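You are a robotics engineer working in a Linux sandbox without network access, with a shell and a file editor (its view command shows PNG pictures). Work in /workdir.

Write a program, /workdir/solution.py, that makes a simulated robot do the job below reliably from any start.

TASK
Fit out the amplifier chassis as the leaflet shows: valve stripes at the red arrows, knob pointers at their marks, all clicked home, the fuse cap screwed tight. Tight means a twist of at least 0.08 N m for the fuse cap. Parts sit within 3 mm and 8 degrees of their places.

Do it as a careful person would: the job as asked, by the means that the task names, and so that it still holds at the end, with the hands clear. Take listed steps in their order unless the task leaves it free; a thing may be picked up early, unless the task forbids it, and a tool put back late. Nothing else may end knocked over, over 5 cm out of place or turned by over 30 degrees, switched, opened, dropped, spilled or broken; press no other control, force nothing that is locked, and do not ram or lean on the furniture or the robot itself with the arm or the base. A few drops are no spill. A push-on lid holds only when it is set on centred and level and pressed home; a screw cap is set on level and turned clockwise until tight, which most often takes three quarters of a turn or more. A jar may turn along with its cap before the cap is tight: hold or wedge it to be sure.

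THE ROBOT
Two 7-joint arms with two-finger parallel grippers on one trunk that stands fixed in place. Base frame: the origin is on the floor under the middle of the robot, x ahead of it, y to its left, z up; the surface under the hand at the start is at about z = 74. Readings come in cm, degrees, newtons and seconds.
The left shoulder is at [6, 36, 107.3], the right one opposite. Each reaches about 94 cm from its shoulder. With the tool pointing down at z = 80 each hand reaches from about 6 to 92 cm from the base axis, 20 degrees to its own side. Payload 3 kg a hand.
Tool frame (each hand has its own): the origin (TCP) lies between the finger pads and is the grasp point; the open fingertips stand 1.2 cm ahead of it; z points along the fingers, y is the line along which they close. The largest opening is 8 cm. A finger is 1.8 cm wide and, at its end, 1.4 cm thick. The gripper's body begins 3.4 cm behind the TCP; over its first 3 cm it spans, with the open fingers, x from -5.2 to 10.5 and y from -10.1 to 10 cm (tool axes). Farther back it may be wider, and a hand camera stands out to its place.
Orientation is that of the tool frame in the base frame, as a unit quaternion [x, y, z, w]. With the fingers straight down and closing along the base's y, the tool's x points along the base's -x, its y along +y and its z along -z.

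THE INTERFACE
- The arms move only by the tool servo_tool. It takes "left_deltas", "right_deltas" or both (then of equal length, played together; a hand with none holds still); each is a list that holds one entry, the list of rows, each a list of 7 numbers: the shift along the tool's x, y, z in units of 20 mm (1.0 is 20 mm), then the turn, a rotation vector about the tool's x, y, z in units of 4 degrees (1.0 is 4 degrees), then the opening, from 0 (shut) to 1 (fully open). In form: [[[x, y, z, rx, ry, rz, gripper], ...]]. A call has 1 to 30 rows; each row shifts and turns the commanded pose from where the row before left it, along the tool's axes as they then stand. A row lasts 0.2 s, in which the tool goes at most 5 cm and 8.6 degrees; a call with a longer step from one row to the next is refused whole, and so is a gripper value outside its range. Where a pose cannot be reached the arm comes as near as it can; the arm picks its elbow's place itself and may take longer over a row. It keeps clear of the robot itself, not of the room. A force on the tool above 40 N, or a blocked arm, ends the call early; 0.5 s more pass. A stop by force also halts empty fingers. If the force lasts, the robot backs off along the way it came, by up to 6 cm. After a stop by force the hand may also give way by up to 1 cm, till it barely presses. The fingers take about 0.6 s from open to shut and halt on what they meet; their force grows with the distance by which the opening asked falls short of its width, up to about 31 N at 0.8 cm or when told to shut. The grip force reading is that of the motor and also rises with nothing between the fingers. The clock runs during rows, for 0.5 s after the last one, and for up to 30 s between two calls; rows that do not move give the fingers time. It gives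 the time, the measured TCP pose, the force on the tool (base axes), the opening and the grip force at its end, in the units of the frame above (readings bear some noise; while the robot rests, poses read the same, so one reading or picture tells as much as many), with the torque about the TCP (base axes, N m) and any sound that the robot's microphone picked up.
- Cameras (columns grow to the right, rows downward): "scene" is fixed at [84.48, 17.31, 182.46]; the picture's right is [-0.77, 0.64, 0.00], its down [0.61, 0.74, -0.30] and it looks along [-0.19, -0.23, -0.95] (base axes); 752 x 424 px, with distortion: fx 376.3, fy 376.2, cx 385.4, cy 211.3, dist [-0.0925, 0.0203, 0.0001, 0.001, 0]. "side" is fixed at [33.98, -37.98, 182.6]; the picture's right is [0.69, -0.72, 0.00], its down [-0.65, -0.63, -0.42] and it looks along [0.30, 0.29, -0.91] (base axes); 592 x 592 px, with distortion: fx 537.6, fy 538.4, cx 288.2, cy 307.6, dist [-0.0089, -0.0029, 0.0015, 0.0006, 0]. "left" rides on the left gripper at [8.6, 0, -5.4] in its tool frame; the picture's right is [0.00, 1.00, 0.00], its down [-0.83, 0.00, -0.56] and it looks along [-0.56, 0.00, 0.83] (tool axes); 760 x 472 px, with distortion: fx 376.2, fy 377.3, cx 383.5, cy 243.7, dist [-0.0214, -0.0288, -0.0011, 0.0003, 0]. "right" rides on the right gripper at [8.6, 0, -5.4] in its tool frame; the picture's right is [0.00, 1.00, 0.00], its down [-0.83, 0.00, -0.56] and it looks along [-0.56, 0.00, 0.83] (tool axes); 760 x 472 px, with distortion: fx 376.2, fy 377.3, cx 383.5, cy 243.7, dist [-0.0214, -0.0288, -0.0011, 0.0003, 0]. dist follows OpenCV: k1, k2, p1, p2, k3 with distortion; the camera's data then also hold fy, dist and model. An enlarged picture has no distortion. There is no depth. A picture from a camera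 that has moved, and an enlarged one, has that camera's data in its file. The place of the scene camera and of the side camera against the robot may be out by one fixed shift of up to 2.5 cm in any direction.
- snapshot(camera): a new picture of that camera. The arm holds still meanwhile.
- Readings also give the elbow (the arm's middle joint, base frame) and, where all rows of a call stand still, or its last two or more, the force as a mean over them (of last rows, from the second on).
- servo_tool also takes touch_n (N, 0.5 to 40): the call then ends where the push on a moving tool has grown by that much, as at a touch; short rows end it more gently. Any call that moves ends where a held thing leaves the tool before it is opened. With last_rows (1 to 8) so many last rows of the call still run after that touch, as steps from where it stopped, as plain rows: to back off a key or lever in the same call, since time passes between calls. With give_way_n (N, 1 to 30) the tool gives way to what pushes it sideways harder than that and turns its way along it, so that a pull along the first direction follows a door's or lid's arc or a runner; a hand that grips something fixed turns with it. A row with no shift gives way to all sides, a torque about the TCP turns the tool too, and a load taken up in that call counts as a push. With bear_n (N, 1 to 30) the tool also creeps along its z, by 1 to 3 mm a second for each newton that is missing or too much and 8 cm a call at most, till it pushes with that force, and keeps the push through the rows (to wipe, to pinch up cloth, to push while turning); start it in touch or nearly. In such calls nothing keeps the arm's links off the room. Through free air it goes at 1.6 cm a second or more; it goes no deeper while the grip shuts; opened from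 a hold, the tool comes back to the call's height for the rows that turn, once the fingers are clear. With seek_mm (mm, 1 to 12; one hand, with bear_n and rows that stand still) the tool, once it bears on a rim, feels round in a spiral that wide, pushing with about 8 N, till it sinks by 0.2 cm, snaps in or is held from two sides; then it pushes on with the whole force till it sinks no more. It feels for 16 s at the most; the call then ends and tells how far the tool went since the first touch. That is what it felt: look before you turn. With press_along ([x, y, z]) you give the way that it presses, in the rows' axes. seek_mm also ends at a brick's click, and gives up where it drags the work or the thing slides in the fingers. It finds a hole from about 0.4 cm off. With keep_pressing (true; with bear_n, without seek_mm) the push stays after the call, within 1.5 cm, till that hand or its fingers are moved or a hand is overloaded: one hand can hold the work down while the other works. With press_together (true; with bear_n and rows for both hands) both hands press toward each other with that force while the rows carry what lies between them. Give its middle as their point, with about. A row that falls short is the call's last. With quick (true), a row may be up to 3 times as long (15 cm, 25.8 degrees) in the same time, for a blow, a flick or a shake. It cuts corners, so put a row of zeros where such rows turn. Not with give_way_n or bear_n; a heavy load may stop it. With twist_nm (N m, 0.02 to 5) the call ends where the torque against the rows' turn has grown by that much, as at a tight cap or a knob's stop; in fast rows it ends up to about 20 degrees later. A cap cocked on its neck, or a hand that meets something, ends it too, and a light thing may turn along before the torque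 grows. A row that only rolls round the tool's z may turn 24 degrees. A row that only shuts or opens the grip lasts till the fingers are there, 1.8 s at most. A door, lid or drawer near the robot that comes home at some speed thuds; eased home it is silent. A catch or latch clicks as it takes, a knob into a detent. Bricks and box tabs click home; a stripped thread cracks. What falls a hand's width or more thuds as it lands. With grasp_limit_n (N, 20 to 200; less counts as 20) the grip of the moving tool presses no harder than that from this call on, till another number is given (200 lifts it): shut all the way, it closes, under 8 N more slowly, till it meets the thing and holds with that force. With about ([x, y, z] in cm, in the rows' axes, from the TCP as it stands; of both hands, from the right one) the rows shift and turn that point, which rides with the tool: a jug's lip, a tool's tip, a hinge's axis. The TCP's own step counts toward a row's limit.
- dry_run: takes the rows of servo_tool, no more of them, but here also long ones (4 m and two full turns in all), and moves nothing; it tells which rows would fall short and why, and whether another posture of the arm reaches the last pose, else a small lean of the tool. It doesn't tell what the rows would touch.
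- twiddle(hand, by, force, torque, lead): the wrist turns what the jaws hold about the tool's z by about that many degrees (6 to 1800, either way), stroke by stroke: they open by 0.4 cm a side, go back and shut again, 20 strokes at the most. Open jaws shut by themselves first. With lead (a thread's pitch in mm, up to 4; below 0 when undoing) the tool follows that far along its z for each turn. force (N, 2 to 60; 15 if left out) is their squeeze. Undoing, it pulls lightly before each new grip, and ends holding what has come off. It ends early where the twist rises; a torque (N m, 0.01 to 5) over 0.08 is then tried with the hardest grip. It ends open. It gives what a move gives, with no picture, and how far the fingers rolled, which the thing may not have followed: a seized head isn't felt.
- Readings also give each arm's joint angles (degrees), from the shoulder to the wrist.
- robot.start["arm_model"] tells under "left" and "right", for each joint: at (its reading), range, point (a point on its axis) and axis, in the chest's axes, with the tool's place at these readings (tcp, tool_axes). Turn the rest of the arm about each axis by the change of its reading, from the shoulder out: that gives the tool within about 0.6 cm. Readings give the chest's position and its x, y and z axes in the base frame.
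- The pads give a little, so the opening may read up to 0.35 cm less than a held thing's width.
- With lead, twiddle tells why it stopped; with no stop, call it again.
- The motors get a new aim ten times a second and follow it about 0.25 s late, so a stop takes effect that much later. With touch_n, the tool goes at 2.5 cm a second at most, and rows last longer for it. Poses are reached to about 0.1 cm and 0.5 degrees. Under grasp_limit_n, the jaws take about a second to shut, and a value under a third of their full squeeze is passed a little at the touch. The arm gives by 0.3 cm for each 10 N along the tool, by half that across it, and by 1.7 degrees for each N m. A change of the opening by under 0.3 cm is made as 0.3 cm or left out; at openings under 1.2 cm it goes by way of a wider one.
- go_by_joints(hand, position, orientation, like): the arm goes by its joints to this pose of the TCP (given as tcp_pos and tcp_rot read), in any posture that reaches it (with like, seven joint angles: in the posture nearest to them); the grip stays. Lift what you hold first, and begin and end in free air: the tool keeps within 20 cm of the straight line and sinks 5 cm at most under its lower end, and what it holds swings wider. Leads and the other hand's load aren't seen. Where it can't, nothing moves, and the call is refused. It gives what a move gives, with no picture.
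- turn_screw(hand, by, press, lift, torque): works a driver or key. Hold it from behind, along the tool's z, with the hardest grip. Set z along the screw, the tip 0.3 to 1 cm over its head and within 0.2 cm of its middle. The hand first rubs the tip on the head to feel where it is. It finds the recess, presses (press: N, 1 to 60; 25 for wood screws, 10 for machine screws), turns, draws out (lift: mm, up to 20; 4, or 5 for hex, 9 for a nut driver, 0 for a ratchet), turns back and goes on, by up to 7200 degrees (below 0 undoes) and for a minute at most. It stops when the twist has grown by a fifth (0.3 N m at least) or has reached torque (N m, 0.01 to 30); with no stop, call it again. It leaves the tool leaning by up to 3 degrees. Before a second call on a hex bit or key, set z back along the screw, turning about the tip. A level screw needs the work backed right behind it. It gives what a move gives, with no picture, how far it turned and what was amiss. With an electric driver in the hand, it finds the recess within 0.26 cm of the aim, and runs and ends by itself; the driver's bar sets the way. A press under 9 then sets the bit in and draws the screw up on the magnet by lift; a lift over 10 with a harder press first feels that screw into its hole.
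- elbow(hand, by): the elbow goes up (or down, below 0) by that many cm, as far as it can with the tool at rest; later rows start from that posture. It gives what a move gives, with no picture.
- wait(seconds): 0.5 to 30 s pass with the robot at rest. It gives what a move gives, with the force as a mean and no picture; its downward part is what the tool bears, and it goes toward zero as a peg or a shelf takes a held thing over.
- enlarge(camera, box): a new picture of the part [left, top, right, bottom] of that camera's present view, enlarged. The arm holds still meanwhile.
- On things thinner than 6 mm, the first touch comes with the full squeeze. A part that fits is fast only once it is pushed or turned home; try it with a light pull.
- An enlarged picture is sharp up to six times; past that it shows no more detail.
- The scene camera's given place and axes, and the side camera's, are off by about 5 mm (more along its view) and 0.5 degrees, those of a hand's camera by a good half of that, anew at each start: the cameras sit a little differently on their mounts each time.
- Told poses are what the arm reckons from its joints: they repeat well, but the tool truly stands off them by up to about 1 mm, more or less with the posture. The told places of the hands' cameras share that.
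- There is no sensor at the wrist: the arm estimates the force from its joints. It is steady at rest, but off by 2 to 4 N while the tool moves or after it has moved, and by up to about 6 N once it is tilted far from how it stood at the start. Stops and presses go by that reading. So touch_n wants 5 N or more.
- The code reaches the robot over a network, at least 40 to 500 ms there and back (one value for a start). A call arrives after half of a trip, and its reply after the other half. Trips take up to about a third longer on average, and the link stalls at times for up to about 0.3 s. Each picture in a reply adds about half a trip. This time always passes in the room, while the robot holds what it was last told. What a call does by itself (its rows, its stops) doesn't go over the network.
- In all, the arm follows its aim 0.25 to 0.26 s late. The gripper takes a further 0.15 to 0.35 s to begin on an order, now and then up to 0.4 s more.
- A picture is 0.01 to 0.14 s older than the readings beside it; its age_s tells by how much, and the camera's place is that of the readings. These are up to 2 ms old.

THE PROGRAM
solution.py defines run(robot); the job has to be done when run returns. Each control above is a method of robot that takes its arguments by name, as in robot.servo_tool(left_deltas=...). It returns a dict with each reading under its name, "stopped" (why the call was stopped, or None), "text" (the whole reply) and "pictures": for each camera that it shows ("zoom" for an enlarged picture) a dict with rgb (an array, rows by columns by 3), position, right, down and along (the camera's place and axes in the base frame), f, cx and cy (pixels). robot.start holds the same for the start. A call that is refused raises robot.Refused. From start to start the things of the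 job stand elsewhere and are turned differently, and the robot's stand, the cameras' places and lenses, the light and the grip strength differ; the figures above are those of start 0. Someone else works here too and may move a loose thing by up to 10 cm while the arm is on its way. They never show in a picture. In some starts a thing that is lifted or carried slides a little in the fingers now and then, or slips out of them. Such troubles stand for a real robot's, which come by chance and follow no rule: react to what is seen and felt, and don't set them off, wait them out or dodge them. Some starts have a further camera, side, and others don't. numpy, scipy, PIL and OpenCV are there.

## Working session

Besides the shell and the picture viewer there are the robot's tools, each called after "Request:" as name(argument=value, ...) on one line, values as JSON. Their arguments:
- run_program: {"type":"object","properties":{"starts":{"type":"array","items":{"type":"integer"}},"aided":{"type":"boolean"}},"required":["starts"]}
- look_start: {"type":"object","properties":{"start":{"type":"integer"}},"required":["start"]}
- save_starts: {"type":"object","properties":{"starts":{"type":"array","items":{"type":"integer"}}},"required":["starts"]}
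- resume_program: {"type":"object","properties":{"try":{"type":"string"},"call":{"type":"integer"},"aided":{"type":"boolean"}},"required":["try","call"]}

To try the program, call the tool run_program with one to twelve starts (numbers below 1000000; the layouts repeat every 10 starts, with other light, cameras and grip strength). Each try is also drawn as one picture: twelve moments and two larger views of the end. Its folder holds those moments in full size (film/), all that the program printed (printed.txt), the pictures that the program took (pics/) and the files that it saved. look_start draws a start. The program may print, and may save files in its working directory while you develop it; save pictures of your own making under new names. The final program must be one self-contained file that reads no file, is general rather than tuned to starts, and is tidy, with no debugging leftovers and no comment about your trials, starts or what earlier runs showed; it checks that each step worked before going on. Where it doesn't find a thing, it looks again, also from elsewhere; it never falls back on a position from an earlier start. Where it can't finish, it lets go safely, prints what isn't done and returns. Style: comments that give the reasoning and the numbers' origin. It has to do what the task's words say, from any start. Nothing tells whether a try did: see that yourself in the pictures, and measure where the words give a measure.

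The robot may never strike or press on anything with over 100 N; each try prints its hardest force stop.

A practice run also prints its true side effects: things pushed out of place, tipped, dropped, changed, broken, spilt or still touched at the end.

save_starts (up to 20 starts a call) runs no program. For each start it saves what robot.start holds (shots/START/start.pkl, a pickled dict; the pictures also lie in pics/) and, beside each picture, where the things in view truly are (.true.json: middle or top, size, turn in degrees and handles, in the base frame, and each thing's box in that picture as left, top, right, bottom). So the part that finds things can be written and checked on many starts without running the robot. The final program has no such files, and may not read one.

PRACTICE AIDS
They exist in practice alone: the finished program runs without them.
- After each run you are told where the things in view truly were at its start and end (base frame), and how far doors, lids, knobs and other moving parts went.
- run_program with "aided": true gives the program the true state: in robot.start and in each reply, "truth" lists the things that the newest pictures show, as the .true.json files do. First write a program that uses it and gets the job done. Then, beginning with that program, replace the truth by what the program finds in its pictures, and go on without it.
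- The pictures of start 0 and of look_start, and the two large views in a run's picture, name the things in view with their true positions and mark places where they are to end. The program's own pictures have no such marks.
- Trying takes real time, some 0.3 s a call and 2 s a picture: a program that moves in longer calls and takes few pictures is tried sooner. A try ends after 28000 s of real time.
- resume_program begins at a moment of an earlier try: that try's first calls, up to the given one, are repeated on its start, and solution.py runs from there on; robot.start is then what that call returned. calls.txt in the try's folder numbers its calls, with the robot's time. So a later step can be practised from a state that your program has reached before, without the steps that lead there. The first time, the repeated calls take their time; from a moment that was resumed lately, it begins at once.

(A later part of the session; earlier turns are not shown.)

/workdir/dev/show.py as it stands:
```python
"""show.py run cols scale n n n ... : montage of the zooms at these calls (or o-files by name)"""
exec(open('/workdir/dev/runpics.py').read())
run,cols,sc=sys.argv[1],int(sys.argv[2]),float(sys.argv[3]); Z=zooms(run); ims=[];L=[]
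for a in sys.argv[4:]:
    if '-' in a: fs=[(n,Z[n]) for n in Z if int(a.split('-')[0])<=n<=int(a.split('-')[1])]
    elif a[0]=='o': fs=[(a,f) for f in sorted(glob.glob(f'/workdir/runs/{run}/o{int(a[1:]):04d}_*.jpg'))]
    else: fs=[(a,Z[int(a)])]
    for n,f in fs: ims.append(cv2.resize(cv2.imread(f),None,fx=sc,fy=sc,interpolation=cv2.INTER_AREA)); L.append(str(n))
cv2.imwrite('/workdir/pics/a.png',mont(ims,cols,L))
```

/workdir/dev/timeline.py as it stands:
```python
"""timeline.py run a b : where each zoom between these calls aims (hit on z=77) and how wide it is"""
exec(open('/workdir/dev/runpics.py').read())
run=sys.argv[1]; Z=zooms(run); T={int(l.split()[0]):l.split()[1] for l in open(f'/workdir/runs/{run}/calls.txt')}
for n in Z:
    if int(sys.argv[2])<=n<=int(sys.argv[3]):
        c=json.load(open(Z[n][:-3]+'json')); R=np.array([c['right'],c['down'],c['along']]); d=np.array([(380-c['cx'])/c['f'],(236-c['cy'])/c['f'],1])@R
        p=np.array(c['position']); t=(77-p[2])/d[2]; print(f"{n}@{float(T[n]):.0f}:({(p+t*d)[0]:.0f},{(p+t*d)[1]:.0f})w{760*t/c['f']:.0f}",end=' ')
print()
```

View /workdir/pics/a.png

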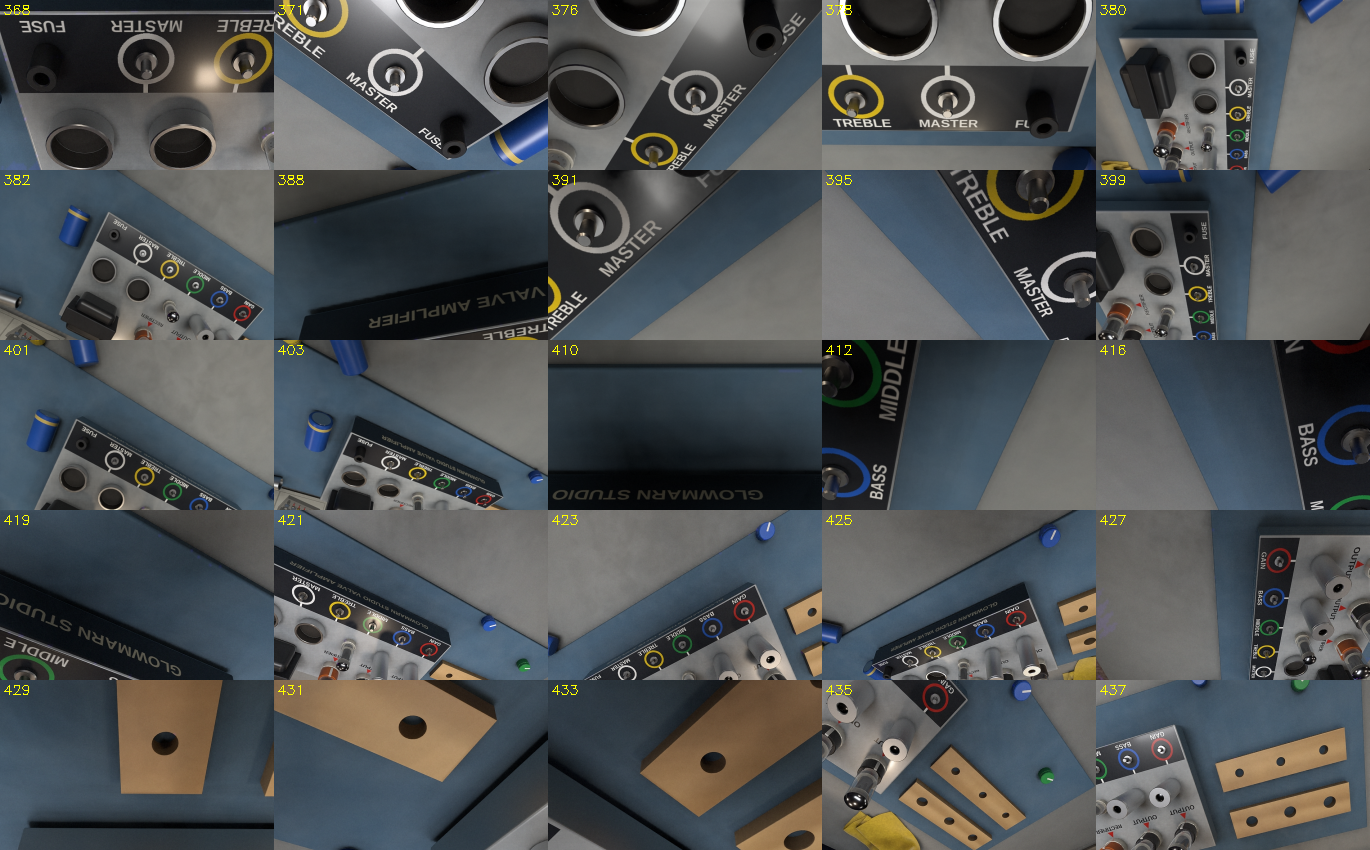

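Request:
run_program(starts=[105,106,107,108,109], aided=false)

```text
start 105: the program ran to its end; ended at 2088 s after 812 calls; force stops 0; side effects: none; picture: runs/035_start105/film.png
truly, at the start (base frame, cm): amplifier chassis middle [71.5, 9.0, 80.1], turned -90.0 degrees; glass fuse middle [71.0, -30.0, 76.4], turned -90.0 degrees; small valve middle [71.0, 46.0, 78.1], turned -90.0 degrees; screening can middle [81.5, -14.0, 78.0], turned -90.0 degrees; small valve middle [71.0, 39.0, 78.1], turned -90.0 degrees; screening can middle [81.5, -21.0, 78.0], turned -90.0 degrees; small valve middle [70.5, 27.1, 75.8], turned -158.0 degrees; screening can middle [81.5, -28.0, 78.0], turned -90.0 degrees; output valve middle [80.0, 39.0, 79.7], turned -65.0 degrees; output valve middle [85.0, 33.0, 76.3], turned -91.0 degrees; rectifier valve middle [80.0, 46.0, 78.9], turned -55.0 degrees; filter capacitor middle [69.5, -42.7, 75.8], turned 86.0 degrees; filter capacitor middle [70.3, -15.0, 76.5], turned 4.0 degrees; red pointer knob middle [63.0, -24.4, 75.7], turned -154.0 degrees; blue pointer knob middle [59.5, 31.9, 75.7], turned 30.0 degrees; green pointer knob middle [56.9, 51.4, 75.7], turned 76.0 degrees
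truly, at the end (base frame, cm): amplifier chassis middle [71.5, 9.0, 80.1], turned -90.0 degrees; glass fuse middle [63.9, -4.5, 81.0], turned -150.0 degrees; small valve middle [69.7, 15.5, 82.4], turned -160.0 degrees; screening can middle [69.7, 9.5, 82.7], turned -109.0 degrees; small valve middle [69.7, 21.5, 82.4], turned 171.0 degrees; screening can middle [69.7, 15.5, 82.7], turned -120.0 degrees; small valve middle [69.7, 9.5, 82.5], turned -141.0 degrees; screening can middle [69.7, 21.5, 82.7], turned 19.0 degrees; output valve middle [77.1, 21.5, 84.2], turned -91.0 degrees; output valve middle [77.0, 15.0, 84.3], turned -91.0 degrees; rectifier valve middle [77.0, 8.6, 83.5], turned -90.0 degrees; filter capacitor middle [69.6, -3.4, 82.3], turned 116.0 degrees; filter capacitor middle [69.6, 3.2, 82.3], turned 177.0 degrees; red pointer knob middle [64.2, 22.0, 80.6], turned -89.0 degrees; blue pointer knob middle [64.2, 16.7, 80.6], turned -89.0 degrees; green pointer knob middle [64.2, 11.4, 80.6], turned -89.0 degrees
Trouble: the output valve slipped out of the fingers.
Trouble: the green knob isn't where it was.

start 106: the program ran to its end; ended at 2576 s after 852 calls; force stops 0; side effects: none; picture: runs/035_start106/film.png
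truly, at the start (base frame, cm): amplifier chassis middle [71.5, -11.0, 80.1], turned -90.0 degrees; glass fuse middle [71.0, -50.0, 76.4], turned -90.0 degrees; small valve middle [71.0, 26.0, 78.1], turned -90.0 degrees; screening can middle [83.0, -38.4, 76.2], turned -9.0 degrees; small valve middle [71.0, 19.0, 78.1], turned -90.0 degrees; screening can middle [76.2, -38.7, 76.2], turned 100.0 degrees; small valve middle [71.0, 12.0, 78.1], turned -90.0 degrees; screening can middle [81.5, -48.0, 78.0], turned -90.0 degrees; output valve middle [80.0, 19.0, 79.7], turned -65.0 degrees; output valve middle [75.2, 12.4, 76.3], turned -174.0 degrees; rectifier valve middle [80.0, 26.0, 78.9], turned -55.0 degrees; filter capacitor middle [67.5, -32.4, 76.6], turned 86.0 degrees; filter capacitor middle [69.0, -39.1, 76.6], turned 174.0 degrees; red pointer knob middle [64.7, -42.4, 75.7], turned 127.0 degrees; blue pointer knob middle [57.7, 9.6, 75.7], turned -55.0 degrees; green pointer knob middle [58.4, 23.7, 75.7], turned -120.0 degrees
truly, at the end (base frame, cm): amplifier chassis middle [71.5, -11.0, 80.1], turned -90.0 degrees; glass fuse middle [63.9, -24.6, 81.0], turned -90.0 degrees; small valve middle [69.6, 1.5, 82.5], turned -90.0 degrees; screening can middle [69.7, -10.5, 82.7], turned 173.0 degrees; small valve middle [69.6, -10.5, 82.4], turned -150.0 degrees; screening can middle [69.7, -4.5, 82.7], turned -54.0 degrees; small valve middle [69.6, -4.5, 82.4], turned -150.0 degrees; screening can middle [69.7, 1.5, 82.7], turned -172.0 degrees; output valve middle [77.0, 1.5, 84.3], turned -90.0 degrees; output valve middle [77.0, -5.0, 84.3], turned -93.0 degrees; rectifier valve middle [77.0, -11.5, 83.5], turned -90.0 degrees; filter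 capacitor middle [69.6, -23.4, 82.3], turned -128.0 degrees; filter capacitor middle [69.6, -16.8, 82.3], turned 101.0 degrees; red pointer knob middle [64.2, 2.0, 80.6], turned -94.0 degrees; blue pointer knob middle [64.2, -3.3, 80.6], turned -90.0 degrees; green pointer knob middle [64.2, -8.6, 80.6], turned -90.0 degrees
Trouble: the red knob slipped out of the fingers.
Trouble: the red knob isn't where it was.

start 107: the program ran to its end; ended at 2249 s after 911 calls; force stops 1, the hardest at 40 N; side effects: none; picture: runs/035_start107/film.png
truly, at the start (base frame, cm): amplifier chassis middle [71.5, -11.0, 80.1], turned -90.0 degrees; glass fuse middle [71.0, -50.0, 76.4], turned -90.0 degrees; small valve middle [71.0, 26.0, 78.1], turned -90.0 degrees; screening can middle [81.5, -34.0, 78.0], turned -90.0 degrees; small valve middle [71.0, 19.0, 78.1], turned -90.0 degrees; screening can middle [81.5, -41.0, 78.0], turned -90.0 degrees; small valve middle [71.0, 12.0, 78.1], turned -90.0 degrees; screening can middle [76.0, -35.3, 76.2], turned 30.0 degrees; output valve middle [80.0, 19.0, 79.7], turned -65.0 degrees; output valve middle [80.0, 12.0, 79.7], turned -110.0 degrees; rectifier valve middle [80.0, 26.0, 78.9], turned -55.0 degrees; filter capacitor middle [53.3, -36.4, 76.2], turned -136.0 degrees; filter capacitor middle [69.9, -44.4, 76.6], turned 90.0 degrees; red pointer knob middle [61.6, -43.8, 75.7], turned 175.0 degrees; blue pointer knob middle [59.6, 14.6, 75.7], turned -13.0 degrees; green pointer knob middle [60.0, 28.2, 75.7], turned -174.0 degrees
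truly, at the end (base frame, cm): amplifier chassis middle [71.5, -11.0, 80.1], turned -90.0 degrees; glass fuse middle [63.9, -24.4, 81.0], turned -90.0 degrees; small valve middle [69.6, -4.4, 82.5], turned 51.0 degrees; screening can middle [69.7, 1.5, 82.7], turned 93.0 degrees; small valve middle [69.7, 1.5, 82.4], turned -169.0 degrees; screening can middle [69.7, -4.5, 82.7], turned -20.0 degrees; small valve middle [69.7, -10.4, 82.5], turned 1.0 degrees; screening can middle [69.7, -10.5, 82.7], turned -65.0 degrees; output valve middle [77.0, 1.6, 84.3], turned -91.0 degrees; output valve middle [77.0, -4.9, 84.3], turned -90.0 degrees; rectifier valve middle [77.0, -11.5, 83.5], turned -91.0 degrees; filter capacitor middle [69.6, -16.8, 82.3], turned -93.0 degrees; filter capacitor middle [69.6, -23.4, 82.3], turned 5.0 degrees; red pointer knob middle [64.2, 2.1, 80.6], turned -89.0 degrees; blue pointer knob middle [64.2, -3.2, 80.6], turned -91.0 degrees; green pointer knob middle [64.2, -8.5, 80.6], turned -90.0 degrees
Trouble: the filter capacitor slipped out of the fingers.
Trouble: the red knob slipped out of the fingers.
Trouble: the green knob didn't go into its seat.

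start 108: the program ran to its end; ended at 2265 s after 781 calls; force stops 0; side effects: none; picture: runs/035_start108/film.png
truly, at the start (base frame, cm): amplifier chassis middle [71.5, -6.0, 80.1], turned -90.0 degrees; glass fuse middle [71.0, -45.0, 76.4], turned -90.0 degrees; small valve middle [71.0, 31.0, 78.1], turned -90.0 degrees; screening can middle [83.1, -29.0, 76.2], turned -179.0 degrees; small valve middle [71.0, 24.0, 78.1], turned -90.0 degrees; screening can middle [76.9, -31.5, 76.2], turned 39.0 degrees; small valve middle [71.2, 11.7, 75.8], turned -107.0 degrees; screening can middle [81.5, -43.0, 78.0], turned -90.0 degrees; output valve middle [80.0, 24.0, 79.7], turned -65.0 degrees; output valve middle [80.0, 17.0, 79.7], turned -110.0 degrees; rectifier valve middle [80.0, 31.0, 78.9], turned -55.0 degrees; filter capacitor middle [71.8, -25.6, 76.6], turned 3.0 degrees; filter capacitor middle [65.6, -30.3, 76.6], turned 12.0 degrees; red pointer knob middle [64.3, -40.1, 75.7], turned 166.0 degrees; blue pointer knob middle [60.3, 15.7, 75.7], turned 28.0 degrees; green pointer knob middle [51.1, 31.8, 74.9], turned -2.0 degrees
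truly, at the end (base frame, cm): amplifier chassis middle [71.5, -6.0, 80.1], turned -90.0 degrees; glass fuse middle [63.9, -19.5, 81.0], turned -90.0 degrees; small valve middle [69.7, 0.5, 82.4], turned -150.0 degrees; screening can middle [69.7, -5.5, 82.7], turned 62.0 degrees; small valve middle [69.7, 6.5, 82.5], turned -90.0 degrees; screening can middle [69.7, 0.5, 82.7], turned 118.0 degrees; small valve middle [69.7, -5.5, 82.4], turned -139.0 degrees; screening can middle [69.7, 6.5, 82.7], turned -90.0 degrees; output valve middle [77.0, 6.5, 84.3], turned -91.0 degrees; output valve middle [77.0, 0.0, 84.3], turned -90.0 degrees; rectifier valve middle [77.0, -6.5, 83.5], turned -90.0 degrees; filter capacitor middle [69.7, -11.9, 82.3], turned -131.0 degrees; filter capacitor middle [69.6, -18.5, 82.3], turned -59.0 degrees; red pointer knob middle [64.2, 7.0, 80.6], turned -90.0 degrees; blue pointer knob middle [64.2, 1.7, 80.6], turned -90.0 degrees; green pointer knob middle [64.2, -3.6, 80.6], turned -90.0 degrees
Trouble: the small valve slipped out of the fingers.

start 109: the program ran to its end; ended at 2049 s after 786 calls; force stops 0; side effects: none; picture: runs/035_start109/film.png
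truly, at the start (base frame, cm): amplifier chassis middle [71.5, -11.0, 80.1], turned -90.0 degrees; glass fuse middle [71.0, -50.0, 76.4], turned -90.0 degrees; small valve middle [71.0, 26.0, 78.1], turned -90.0 degrees; screening can middle [81.5, -34.0, 78.0], turned -90.0 degrees; small valve middle [71.0, 19.0, 78.1], turned -90.0 degrees; screening can middle [76.7, -38.3, 76.2], turned 93.0 degrees; small valve middle [75.3, 12.1, 75.8], turned 99.0 degrees; screening can middle [81.5, -48.0, 78.0], turned -90.0 degrees; output valve middle [80.0, 19.0, 79.7], turned -65.0 degrees; output valve middle [80.0, 12.0, 79.7], turned -110.0 degrees; rectifier valve middle [80.0, 26.0, 78.9], turned -55.0 degrees; filter capacitor middle [44.6, -33.3, 75.8], turned -23.0 degrees; filter capacitor middle [71.0, -45.8, 76.5], turned 18.0 degrees; red pointer knob middle [61.2, -44.6, 75.7], turned -114.0 degrees; blue pointer knob middle [53.6, 12.2, 74.9], turned -83.0 degrees; green pointer knob middle [59.0, 27.1, 75.7], turned 36.0 degrees
truly, at the end (base frame, cm): amplifier chassis middle [71.5, -11.0, 80.1], turned -90.0 degrees; small valve middle [69.7, 1.5, 82.5], turned -91.0 degrees; screening can middle [69.7, -4.5, 82.7], turned 169.0 degrees; small valve middle [69.7, -4.5, 82.4], turned 39.0 degrees; screening can middle [69.7, -10.5, 82.7], turned -111.0 degrees; small valve middle [69.7, -10.5, 82.4], turned 83.0 degrees; screening can middle [69.7, 1.5, 82.7], turned -85.0 degrees; output valve middle [77.0, 1.6, 84.3], turned -91.0 degrees; output valve middle [77.0, -4.9, 84.3], turned -91.0 degrees; rectifier valve middle [77.1, -11.5, 83.4], turned -90.0 degrees; filter capacitor middle [69.6, -16.8, 82.3], turned 168.0 degrees; filter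 capacitor middle [69.6, -23.5, 82.3], turned 114.0 degrees; red pointer knob middle [64.2, 2.0, 80.6], turned -90.0 degrees; blue pointer knob middle [64.2, -3.3, 80.6], turned -90.0 degrees; green pointer knob middle [64.2, -8.6, 80.6], turned -91.0 degrees; yellow pointer knob middle [64.2, -13.9, 80.6], turned -90.0 degrees
Trouble: the filter capacitor slipped out of the fingers.
```

```bash
cd /workdir; export OMP_NUM_THREADS=1; python3 dev/endmeasure.py 035_start105:71.5:9 035_start106:71.5:-11 035_start107:71.5:-11 035_start108:71.5:-6 035_start109:71.5:-11; python3 dev/endcheck.py 035_start105:71.5:9 035_start106:71.5:-11 035_start107:71.5:-11 035_start108:71.5:-6 035_start109:71.5:-11; for d in runs/035_start*; do echo $d $(grep -c twiddle $d/calls.txt) $(grep twiddle $d/calls.txt | tail -4 | awk '{print $1":"$2}' | tr '\n' ' '); done; grep -m1 twiddle runs/035_start109/calls.txt; python3 dev/timeline.py 035_start109 440 580
```

```text
035_start105
   fuse cap: 
   red knob: 
   blue knob: dz -0.00 +1deg (0.93); dz -0.06 +1deg (0.92)
   green knob: dz -0.03 +0deg (0.92); dz -0.00 +1deg (0.94)
   yellow knob: dz -0.06 +1deg (0.96); dz +0.11 +0deg (0.96)
   white knob: dz +0.15 -0deg (0.82); dz -0.01 +0deg (0.93)
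035_start106
   fuse cap: dz +0.26 (0.54)
   red knob: 
   blue knob: dz -0.11 -0deg (0.98); dz -0.09 -0deg (0.97)
   green knob: dz -0.09 -0deg (0.97); dz +0.11 +1deg (0.98)
   yellow knob: dz -0.06 +0deg (0.97); dz +0.07 -1deg (0.99)
   white knob: dz -0.11 -0deg (0.95); dz -0.09 +0deg (0.94)
035_start107
   fuse cap: 
   red knob: 
   blue knob: dz -0.01 -0deg (0.98); dz +0.03 -1deg (0.97)
   green knob: dz -0.05 -0deg (0.97); dz -0.07 +0deg (0.98)
   yellow knob: dz +0.02 +0deg (0.99); dz -0.02 +0deg (0.97)
   white knob: dz +0.01 +1deg (0.86); dz +0.08 +1deg (0.84)
035_start108
   fuse cap: dz +0.15 (0.51)
   red knob: 
   blue knob: dz -0.17 +1deg (0.82); dz -0.21 +1deg (0.97)
   green knob: dz -0.26 +0deg (0.95); dz -0.09 +0deg (0.99)
   yellow knob: dz -0.06 -1deg (0.96); dz -0.05 -1deg (0.96)
   white knob: dz -0.02 (0.90); dz -0.01 -1deg (0.77)
035_start109
   fuse cap: 
   red knob: 
   blue knob: dz +0.09 +0deg (0.78); dz -0.02 +0deg (0.96)
   green knob: dz -0.05 -0deg (0.96); dz +0.04 -1deg (0.96)
   yellow knob: dz -0.06 -0deg (0.95); dz -0.01 +0deg (0.96)
   white knob: dz -0.03 +1deg (0.94); dz -0.01 +0deg (0.79)
runs/035_start105 17 571:1519.3 573:1527.7 575:1543.7 577:1556.9
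runs/035_start106 18 608:1856.4 610:1866.1 612:1882.8 614:1897.7
runs/035_start107 18 561:1492.6 563:1500.8 565:1516.0 567:1530.0
runs/035_start108 17 574:1682.6 576:1691.1 578:1708.3 580:1722.0
runs/035_start109 17 573:1519.8 575:1528.1 577:1543.8 579:1556.7
547 1411.0 s twiddle
449@1163:(74,-14)w18 451@1169:(68,-14)w19 453@1174:(72,-46)w13 456@1184:(71,-45)w13 459@1203:(72,-45)w11 466@1218:(49,-52)w21 471@1231:(51,-50)w14 473@1236:(51,-50)w14 476@1247:(51,-50)w14 478@1252:(51,-50)w12 485@1265:(54,-45)w40 487@1270:(54,-44)w41 489@1272:(53,-44)w40 491@1276:(54,-42)w40 493@1284:(53,-47)w14 495@1290:(53,-47)w14 498@1300:(53,-47)w12 504@1312:(73,-21)w30 511@1326:(72,-21)w17 513@1332:(66,-22)w18 515@1337:(72,-50)w11 517@1343:(71,-50)w11 519@1347:(71,-50)w9 525@1357:(68,-22)w27 530@1366:(66,-23)w13 532@1372:(61,-22)w15 534@1378:(63,-54)w10 536@1384:(61,-54)w10 538@1388:(61,-53)w7 544@1400:(70,-24)w28 
```

View /workdir/pics/end.png

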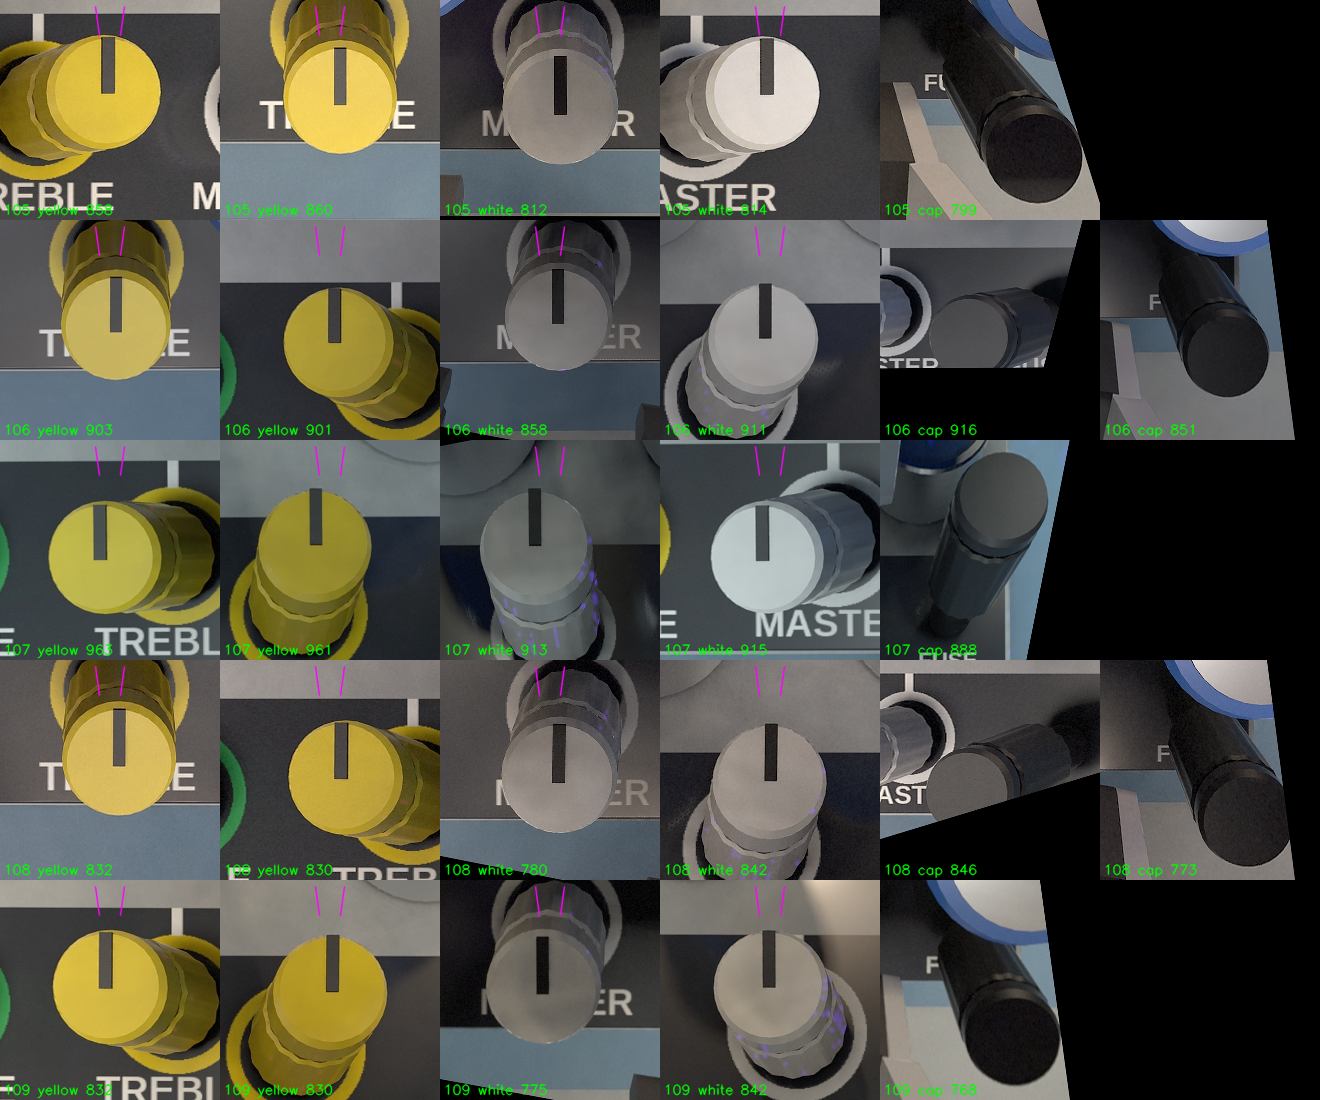

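```bash
cd /workdir && python3 dev/show.py 035_start109 3 0.55 517 525 530 532 538 544; python3 dev/timeline.py 035_start107 566 830; awk '$1>=600 && $1<=800 {printf "%s:%s%s ", $1, $2, ($4=="servo_tool"?"":"-" substr($4,1,3))}' runs/035_start107/calls.txt
```

```text
572@1538:(61,-44)w9 574@1543:(63,-44)w9 576@1550:(61,-44)w7 583@1563:(61,-44)w42 585@1567:(61,-44)w42 587@1570:(60,-44)w41 589@1574:(61,-43)w42 591@1579:(61,-43)w9 593@1585:(61,-44)w9 595@1590:(61,-44)w7 601@1603:(63,4)w23 608@1617:(62,4)w10 610@1623:(66,4)w12 612@1626:(59,14)w9 614@1632:(59,15)w9 619@1651:(60,16)w7 625@1661:(62,-3)w23 635@1679:(62,-4)w10 637@1684:(65,-6)w12 639@1690:(60,29)w9 641@1696:(61,29)w9 643@1702:(60,30)w7 649@1713:(69,-9)w25 681@1771:(69,-9)w25 708@1813:(69,-9)w25 734@1851:(69,-9)w25 760@1890:(47,-9)w11 765@1902:(48,-8)w9 767@1908:(50,-7)w9 769@1915:(47,-8)w6 775@1924:(69,-9)w25 782@1938:(68,-9)w11 784@1944:(63,-11)w12 789@1960:(65,-32)w9 791@1966:(66,-31)w9 793@1974:(65,-32)w7 799@1987:(60,-14)w24 806@2003:(61,-15)w11 808@2009:(64,-11)w12 811@2021:(58,25)w9 813@2026:(59,24)w9 818@2046:(57,24)w7 824@2058:(69,-18)w24 
600:1603.3 601:1603.4-enl 602:1604.5 603:1608.4 604:1612.4 605:1613.8 606:1615.4 607:1616.8 608:1616.8-enl 609:1622.7 610:1622.8-enl 611:1626.4 612:1626.5-enl 613:1632.0 614:1632.2-enl 615:1639.7 616:1642.1 617:1643.7 618:1650.5 619:1650.6-enl 620:1651.5 621:1654.1 622:1655.2 623:1656.6 624:1661.3 625:1661.4-enl 626:1662.6 627:1664.7 628:1665.7 629:1666.6 630:1669.6 631:1674.2 632:1675.5 633:1677.2 634:1678.5 635:1678.6-enl 636:1684.2 637:1684.2-enl 638:1689.9 639:1690.0-enl 640:1695.5 641:1695.6-enl 642:1701.4 643:1701.5-enl 644:1702.4 645:1705.2 646:1706.4 647:1707.7 648:1713.0 649:1713.1-enl 650:1714.3 651:1716.5 652:1717.5 653:1718.6 654:1722.3 655:1726.5 656:1727.9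 657:1729.3 658:1730.0 659:1732.4 660:1733.4 661:1734.2 662:1736.9 663:1741.7 664:1743.1 665:1744.5 666:1745.3 667:1748.1 668:1749.1 669:1749.9 670:1752.3 671:1753.3 672:1754.1 673:1757.4 674:1761.6 675:1763.0 676:1764.3 677:1765.3 678:1768.0 679:1769.0 680:1770.7 681:1770.8-enl 682:1771.9 683:1774.5 684:1775.5 685:1776.3 686:1780.0 687:1783.0 688:1784.4 689:1785.3 690:1788.0 691:1789.0 692:1790.0 693:1792.6 694:1793.6 695:1794.4 696:1796.9 697:1797.9 698:1798.7 699:1801.1 700:1802.0 701:1802.8 702:1805.3 703:1806.3 704:1807.3 705:1809.9 706:1811.0 707:1812.7 708:1812.8-enl 709:1813.9 710:1816.3 711:1817.3 712:1818.1 713:1821.0 714:1822.0 715:1823.0 716:1825.2 717:1826.2 718:1827.2 719:1829.6 720:1830.6 721:1831.6 722:1834.2 723:1835.2 724:1836.2 725:1838.5 726:1839.5 727:1840.5 728:1843.2 729:1844.4 730:1845.4 731:1847.9 732:1848.8 733:1850.5 734:1850.6-enl 735:1852.0 736:1854.3 737:1855.3 738:1856.3 739:1858.8 740:1859.8 741:1860.8 742:1863.0 743:1864.0 744:1865.0 745:1867.5 746:1868.4 747:1869.4 748:1871.8 749:1872.8 750:1873.8 751:1876.4 752:1877.4 753:1878.4 754:1881.3 755:1882.3 756:1883.2 757:1885.6 758:1886.6 759:1889.7 760:1889.8-enl 761:1895.8 762:1897.0 763:1898.4 764:1901.8 765:1901.8-enl 766:1908.0 767:1908.1-enl 768:1914.6 769:1914.7-enl 770:1915.6 771:1918.5 772:1919.7 773:1921.1 774:1924.2 775:1924.3-enl 776:1925.5 777:1929.8 778:1934.0 779:1935.4 780:1936.9 781:1938.3 782:1938.4-enl 783:1944.3 784:1944.4-enl 785:1951.8 786:1953.6 787:1955.2 788:1960.2 789:1960.3-enl 790:1965.8 791:1965.9-enl 792:1973.5 793:1973.5-enl 794:1974.5 795:1977.0 796:1979.0 797:1980.3 798:1986.7 799:1986.7-enl 800:1990.3 
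```

View /workdir/pics/a.png

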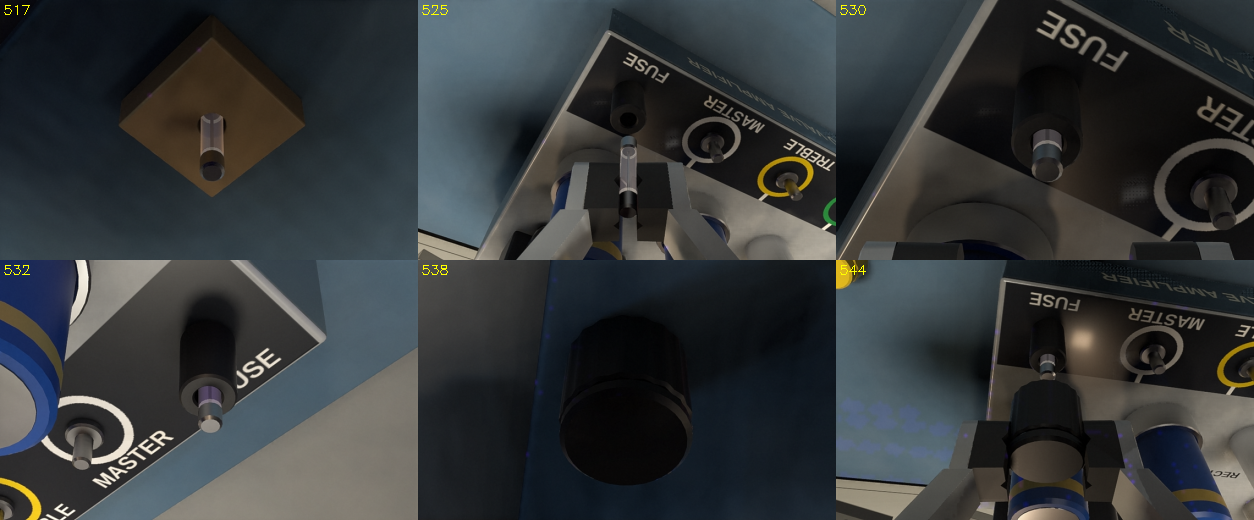

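```bash
cd /workdir && python3 dev/show.py 035_start107 3 0.58 641 643 649 681 708 734 760 769 775
```

```text
(no output)
```

View /workdir/pics/a.png

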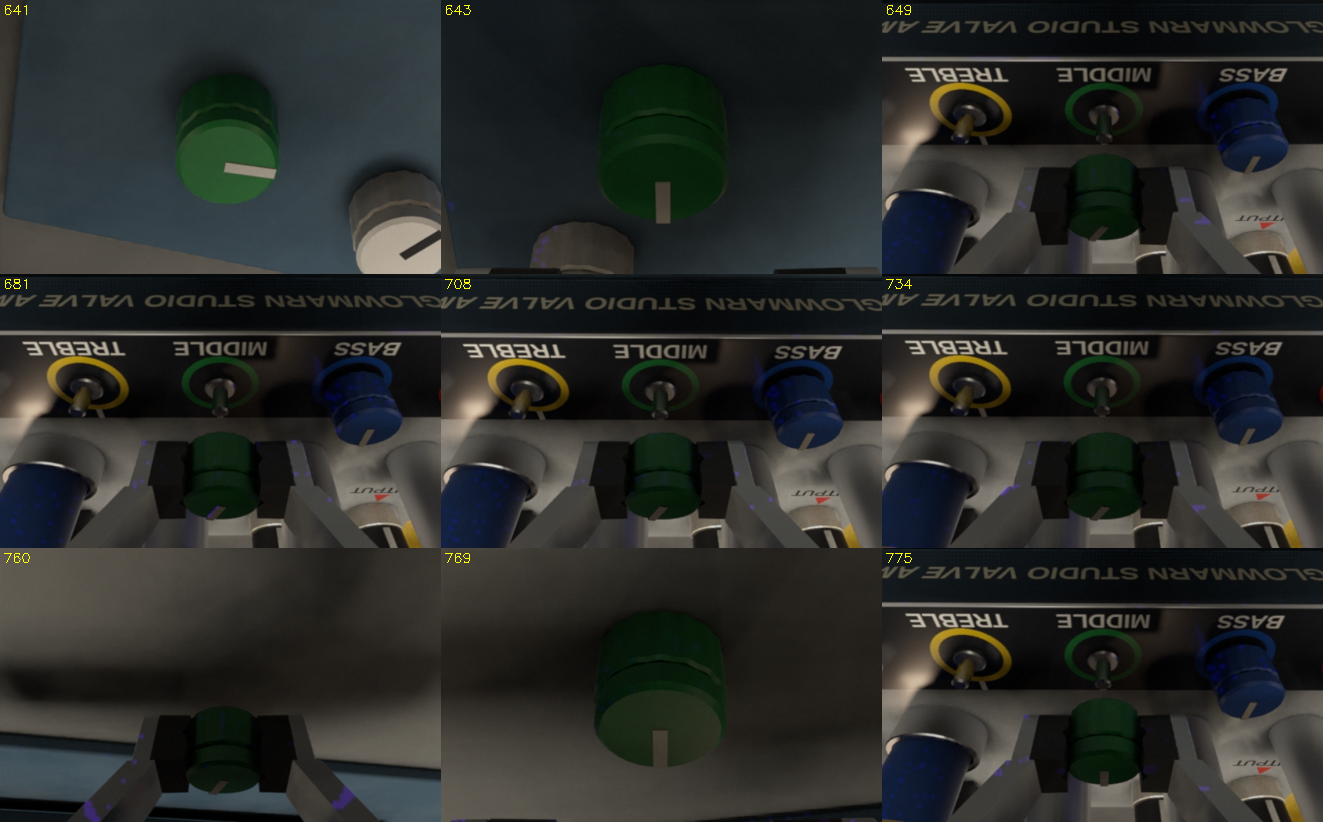

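```bash
cd /workdir && python3 dev/timeline.py 035_start105 84 190; awk '$1>=104 && $1<=150 {printf "%s:%s%s ", $1, $2, ($4=="servo_tool"?"":"-" substr($4,1,3))}' runs/035_start105/calls.txt; echo; grep -n -A32 "=== 1 output" runs/033_start25/printed.txt | cut -c1-250; for d in runs/0[23]*_start*5; do echo $d; grep -E "Trouble" $d/printed.txt; done
```

```text
85@190:(50,-34)w35 87@193:(50,-18)w35 89@196:(50,-0)w35 91@200:(83,2)w121 94@242:(82,39)w20 96@248:(80,37)w20 98@254:(81,38)w19 104@264:(78,16)w37 111@277:(78,17)w24 113@282:(82,23)w25 115@286:(84,33)w17 117@292:(85,34)w17 120@310:(85,32)w15 126@323:(74,61)w17 131@335:(75,60)w16 133@341:(75,58)w16 135@352:(76,59)w14 142@365:(75,56)w40 144@369:(74,57)w41 146@372:(73,57)w40 148@376:(74,59)w40 150@383:(75,60)w16 152@388:(77,60)w16 155@406:(76,59)w14 162@421:(79,53)w42 167@434:(77,58)w19 169@440:(77,60)w19 171@444:(77,59)w19 173@450:(76,58)w19 177@462:(76,60)w17 184@479:(73,11)w37 
104:263.6-enl 105:264.7 106:267.3 107:272.4 108:273.8 109:275.0 110:276.5 111:276.6-enl 112:282.1 113:282.1-enl 114:286.0 115:286.1-enl 116:291.6 117:291.7-enl 118:308.7 119:310.5 120:310.5-enl 121:311.5 122:314.6 123:315.8 124:317.1 125:323.2 126:323.2-enl 127:329.1 128:330.2 129:331.6 130:334.9 131:334.9-enl 132:341.0 133:341.1-enl 134:351.9 135:351.9-enl 136:352.8 137:355.4 138:356.5 139:357.9 140:360.1 141:365.1 142:365.1-enl 143:368.8 144:368.8-enl 145:371.7 146:371.8-enl 147:376.0 148:376.1-enl 149:382.9 150:382.9-enl 
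48:=== 1 output valve #117 t=314 real=260
49-  study #117-124 output valve views 3 score 0.57 [84.74 33.08 76.28] tilt 92.1/-90 spin 0.2 marked False moved [0.03 0.04 0.05]  | truth output valve [84.7, 33.0, 76.3] tilt 92 yaw -170.0
50-  move #124 left cost 40.3 lean 2/0 w 2.8 op 4.8 from [84.74 33.05 77.18] to [50.   -0.   76.42] 
51-  hover #126 score 0.46 shift [-0.03  0.06  0.  ]
52-    #128 t=348 l {'touch_n': 7.0} p=[84.65, 33.18, 77.44] F=[-0.1, 0.7, 0.6] o=4.79 g=0.0 stopped in row 10 (left hand): the force on the tool changed by as much as was asked; the commanded pose now lies on the row's line, as far along as the tool
53-  gripped #129 o=2.62 hold [-0.07  0.    1.18]
54-    #130 t=352 l {'touch_n': 20.0} p=[84.66, 33.14, 78.99] F=[1.2, 0.5, -0.3] o=2.62 g=42.3
55-    #131 t=353 l  p=[84.65, 33.21, 89.95] F=[0.7, 0.3, -0.6] o=0.0 g=33.2 stopped in row 6 (left hand): the held thing left the tool; the commanded pose is now the measured one
56-Trouble: the output valve slipped out of the fingers.
57-found 18 #140 t=373 real=307 chassis [71.53  9.02 79.24] tilt 0.0/-125 spin -0.1 holders 3
58-      fuse [ 71.01 -30.03  76.33] tilt 0.0/-128 spin 179.8 | truth glass fuse [71.0, -30.0, 76.4] tilt 0 yaw -90.0
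59-      filter capacitor [ 69.43 -42.64  75.68] tilt 89.0/176 spin -5.0 | truth filter capacitor [69.5, -42.7, 75.8] tilt 90 yaw 86.0
60-      screening can [ 81.52 -21.03  77.99] tilt 0.0/144 spin -0.0 | truth screening can [81.5, -21.0, 78.0] tilt 0 yaw -90.0
61-      filter capacitor [ 70.47 -14.98  76.48] tilt 90.1/-58 spin 32.1 | truth filter capacitor [70.4, -14.9, 76.6] tilt 90 yaw 32.0
62-      screening can [ 81.53 -28.01  77.99] tilt 0.0/55 spin -0.0 | truth screening can [81.5, -28.0, 78.0] tilt 0 yaw -90.0
63-      screening can [ 81.53 -14.04  77.99] tilt 0.0/179 spin -0.0 | truth screening can [81.5, -14.0, 78.0] tilt 0 yaw -90.0
64-      fuse cap [ 63.73 -32.18  75.82] tilt 0.0/19 spin 0.0 
65-      yellow knob [ 64.59 -11.91  75.64] tilt 0.0/-167 spin 0.0 
66-      white knob [57.92 43.16 75.64] tilt 0.0/-171 spin 0.0 
67-      red knob [ 62.99 -24.4   75.64] tilt 0.0/165 spin 0.0 | truth red pointer knob [63.0, -24.4, 75.7] tilt 0 yaw -154.0
68-      blue knob [59.51 31.87 75.64] tilt 0.0/-166 spin -0.0 | truth blue pointer knob [59.5, 31.9, 75.7] tilt 0 yaw 30.0
69-      green knob [56.94 51.37 75.64] tilt 0.0/-87 spin 0.1 | truth green pointer knob [56.9, 51.4, 75.7] tilt 0 yaw 76.0
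70-      rectifier valve [80.06 45.97 78.83] tilt 0.0/78 spin 179.9 | truth rectifier valve [80.0, 46.0, 78.9] tilt 0 yaw -55.0
71-      small valve [71.04 38.97 78.07] tilt 0.0/-9 spin -0.0 | truth small valve [71.0, 39.0, 78.1] tilt 0 yaw -90.0
72-      small valve [71.06 45.93 78.07] tilt 0.0/29 spin -0.0 | truth small valve [71.0, 46.0, 78.1] tilt 0 yaw -90.0
73-      small valve [70.45 26.83 75.71] tilt 90.0/-12 spin 78.2 | truth small valve [70.5, 26.8, 75.8] tilt 90 yaw -101.0
74-      output valve [84.69 33.12 76.24] tilt 92.0/-89 spin 0.3 | truth output valve [84.7, 33.1, 76.3] tilt 92 yaw -171.0
75-  study #140-146 output valve views 3 score 0.71 [84.71 33.14 76.26] tilt 92.1/-89 spin 0.3 marked False moved [0.01 0.02 0.03]  | truth output valve [84.7, 33.1, 76.3] tilt 92 yaw -171.0
76-  move #146 left cost 40.3 lean 2/0 w 2.8 op 4.8 from [84.71 33.1  77.16] to [50.   -0.   76.42] 
77-  hover #149 score 0.49 shift [-0.01  0.05  0.  ]
78-    #151 t=412 l {'touch_n': 7.0} p=[84.71, 33.18, 77.46] F=[0.0, -0.2, 1.0] o=4.75 g=0.1 stopped in row 11 (left hand): the force on the tool changed by as much as was asked; the commanded pose now lies on the row's line, as far along as the tool
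79-  gripped #152 o=2.62 hold [-0.07 -0.    1.2 ]
80-    #153 t=415 l {'touch_n': 20.0} p=[84.68, 33.24, 79.02] F=[0.8, -0.4, -1.0] o=2.62 g=43.4
runs/030_start15
Trouble: the screening can slipped out of the fingers.
Trouble: the red knob isn't where it was.
runs/033_start25
Trouble: the output valve slipped out of the fingers.
Trouble: the filter capacitor isn't where it was.
runs/035_start105
Trouble: the output valve slipped out of the fingers.
Trouble: the green knob isn't where it was.
```

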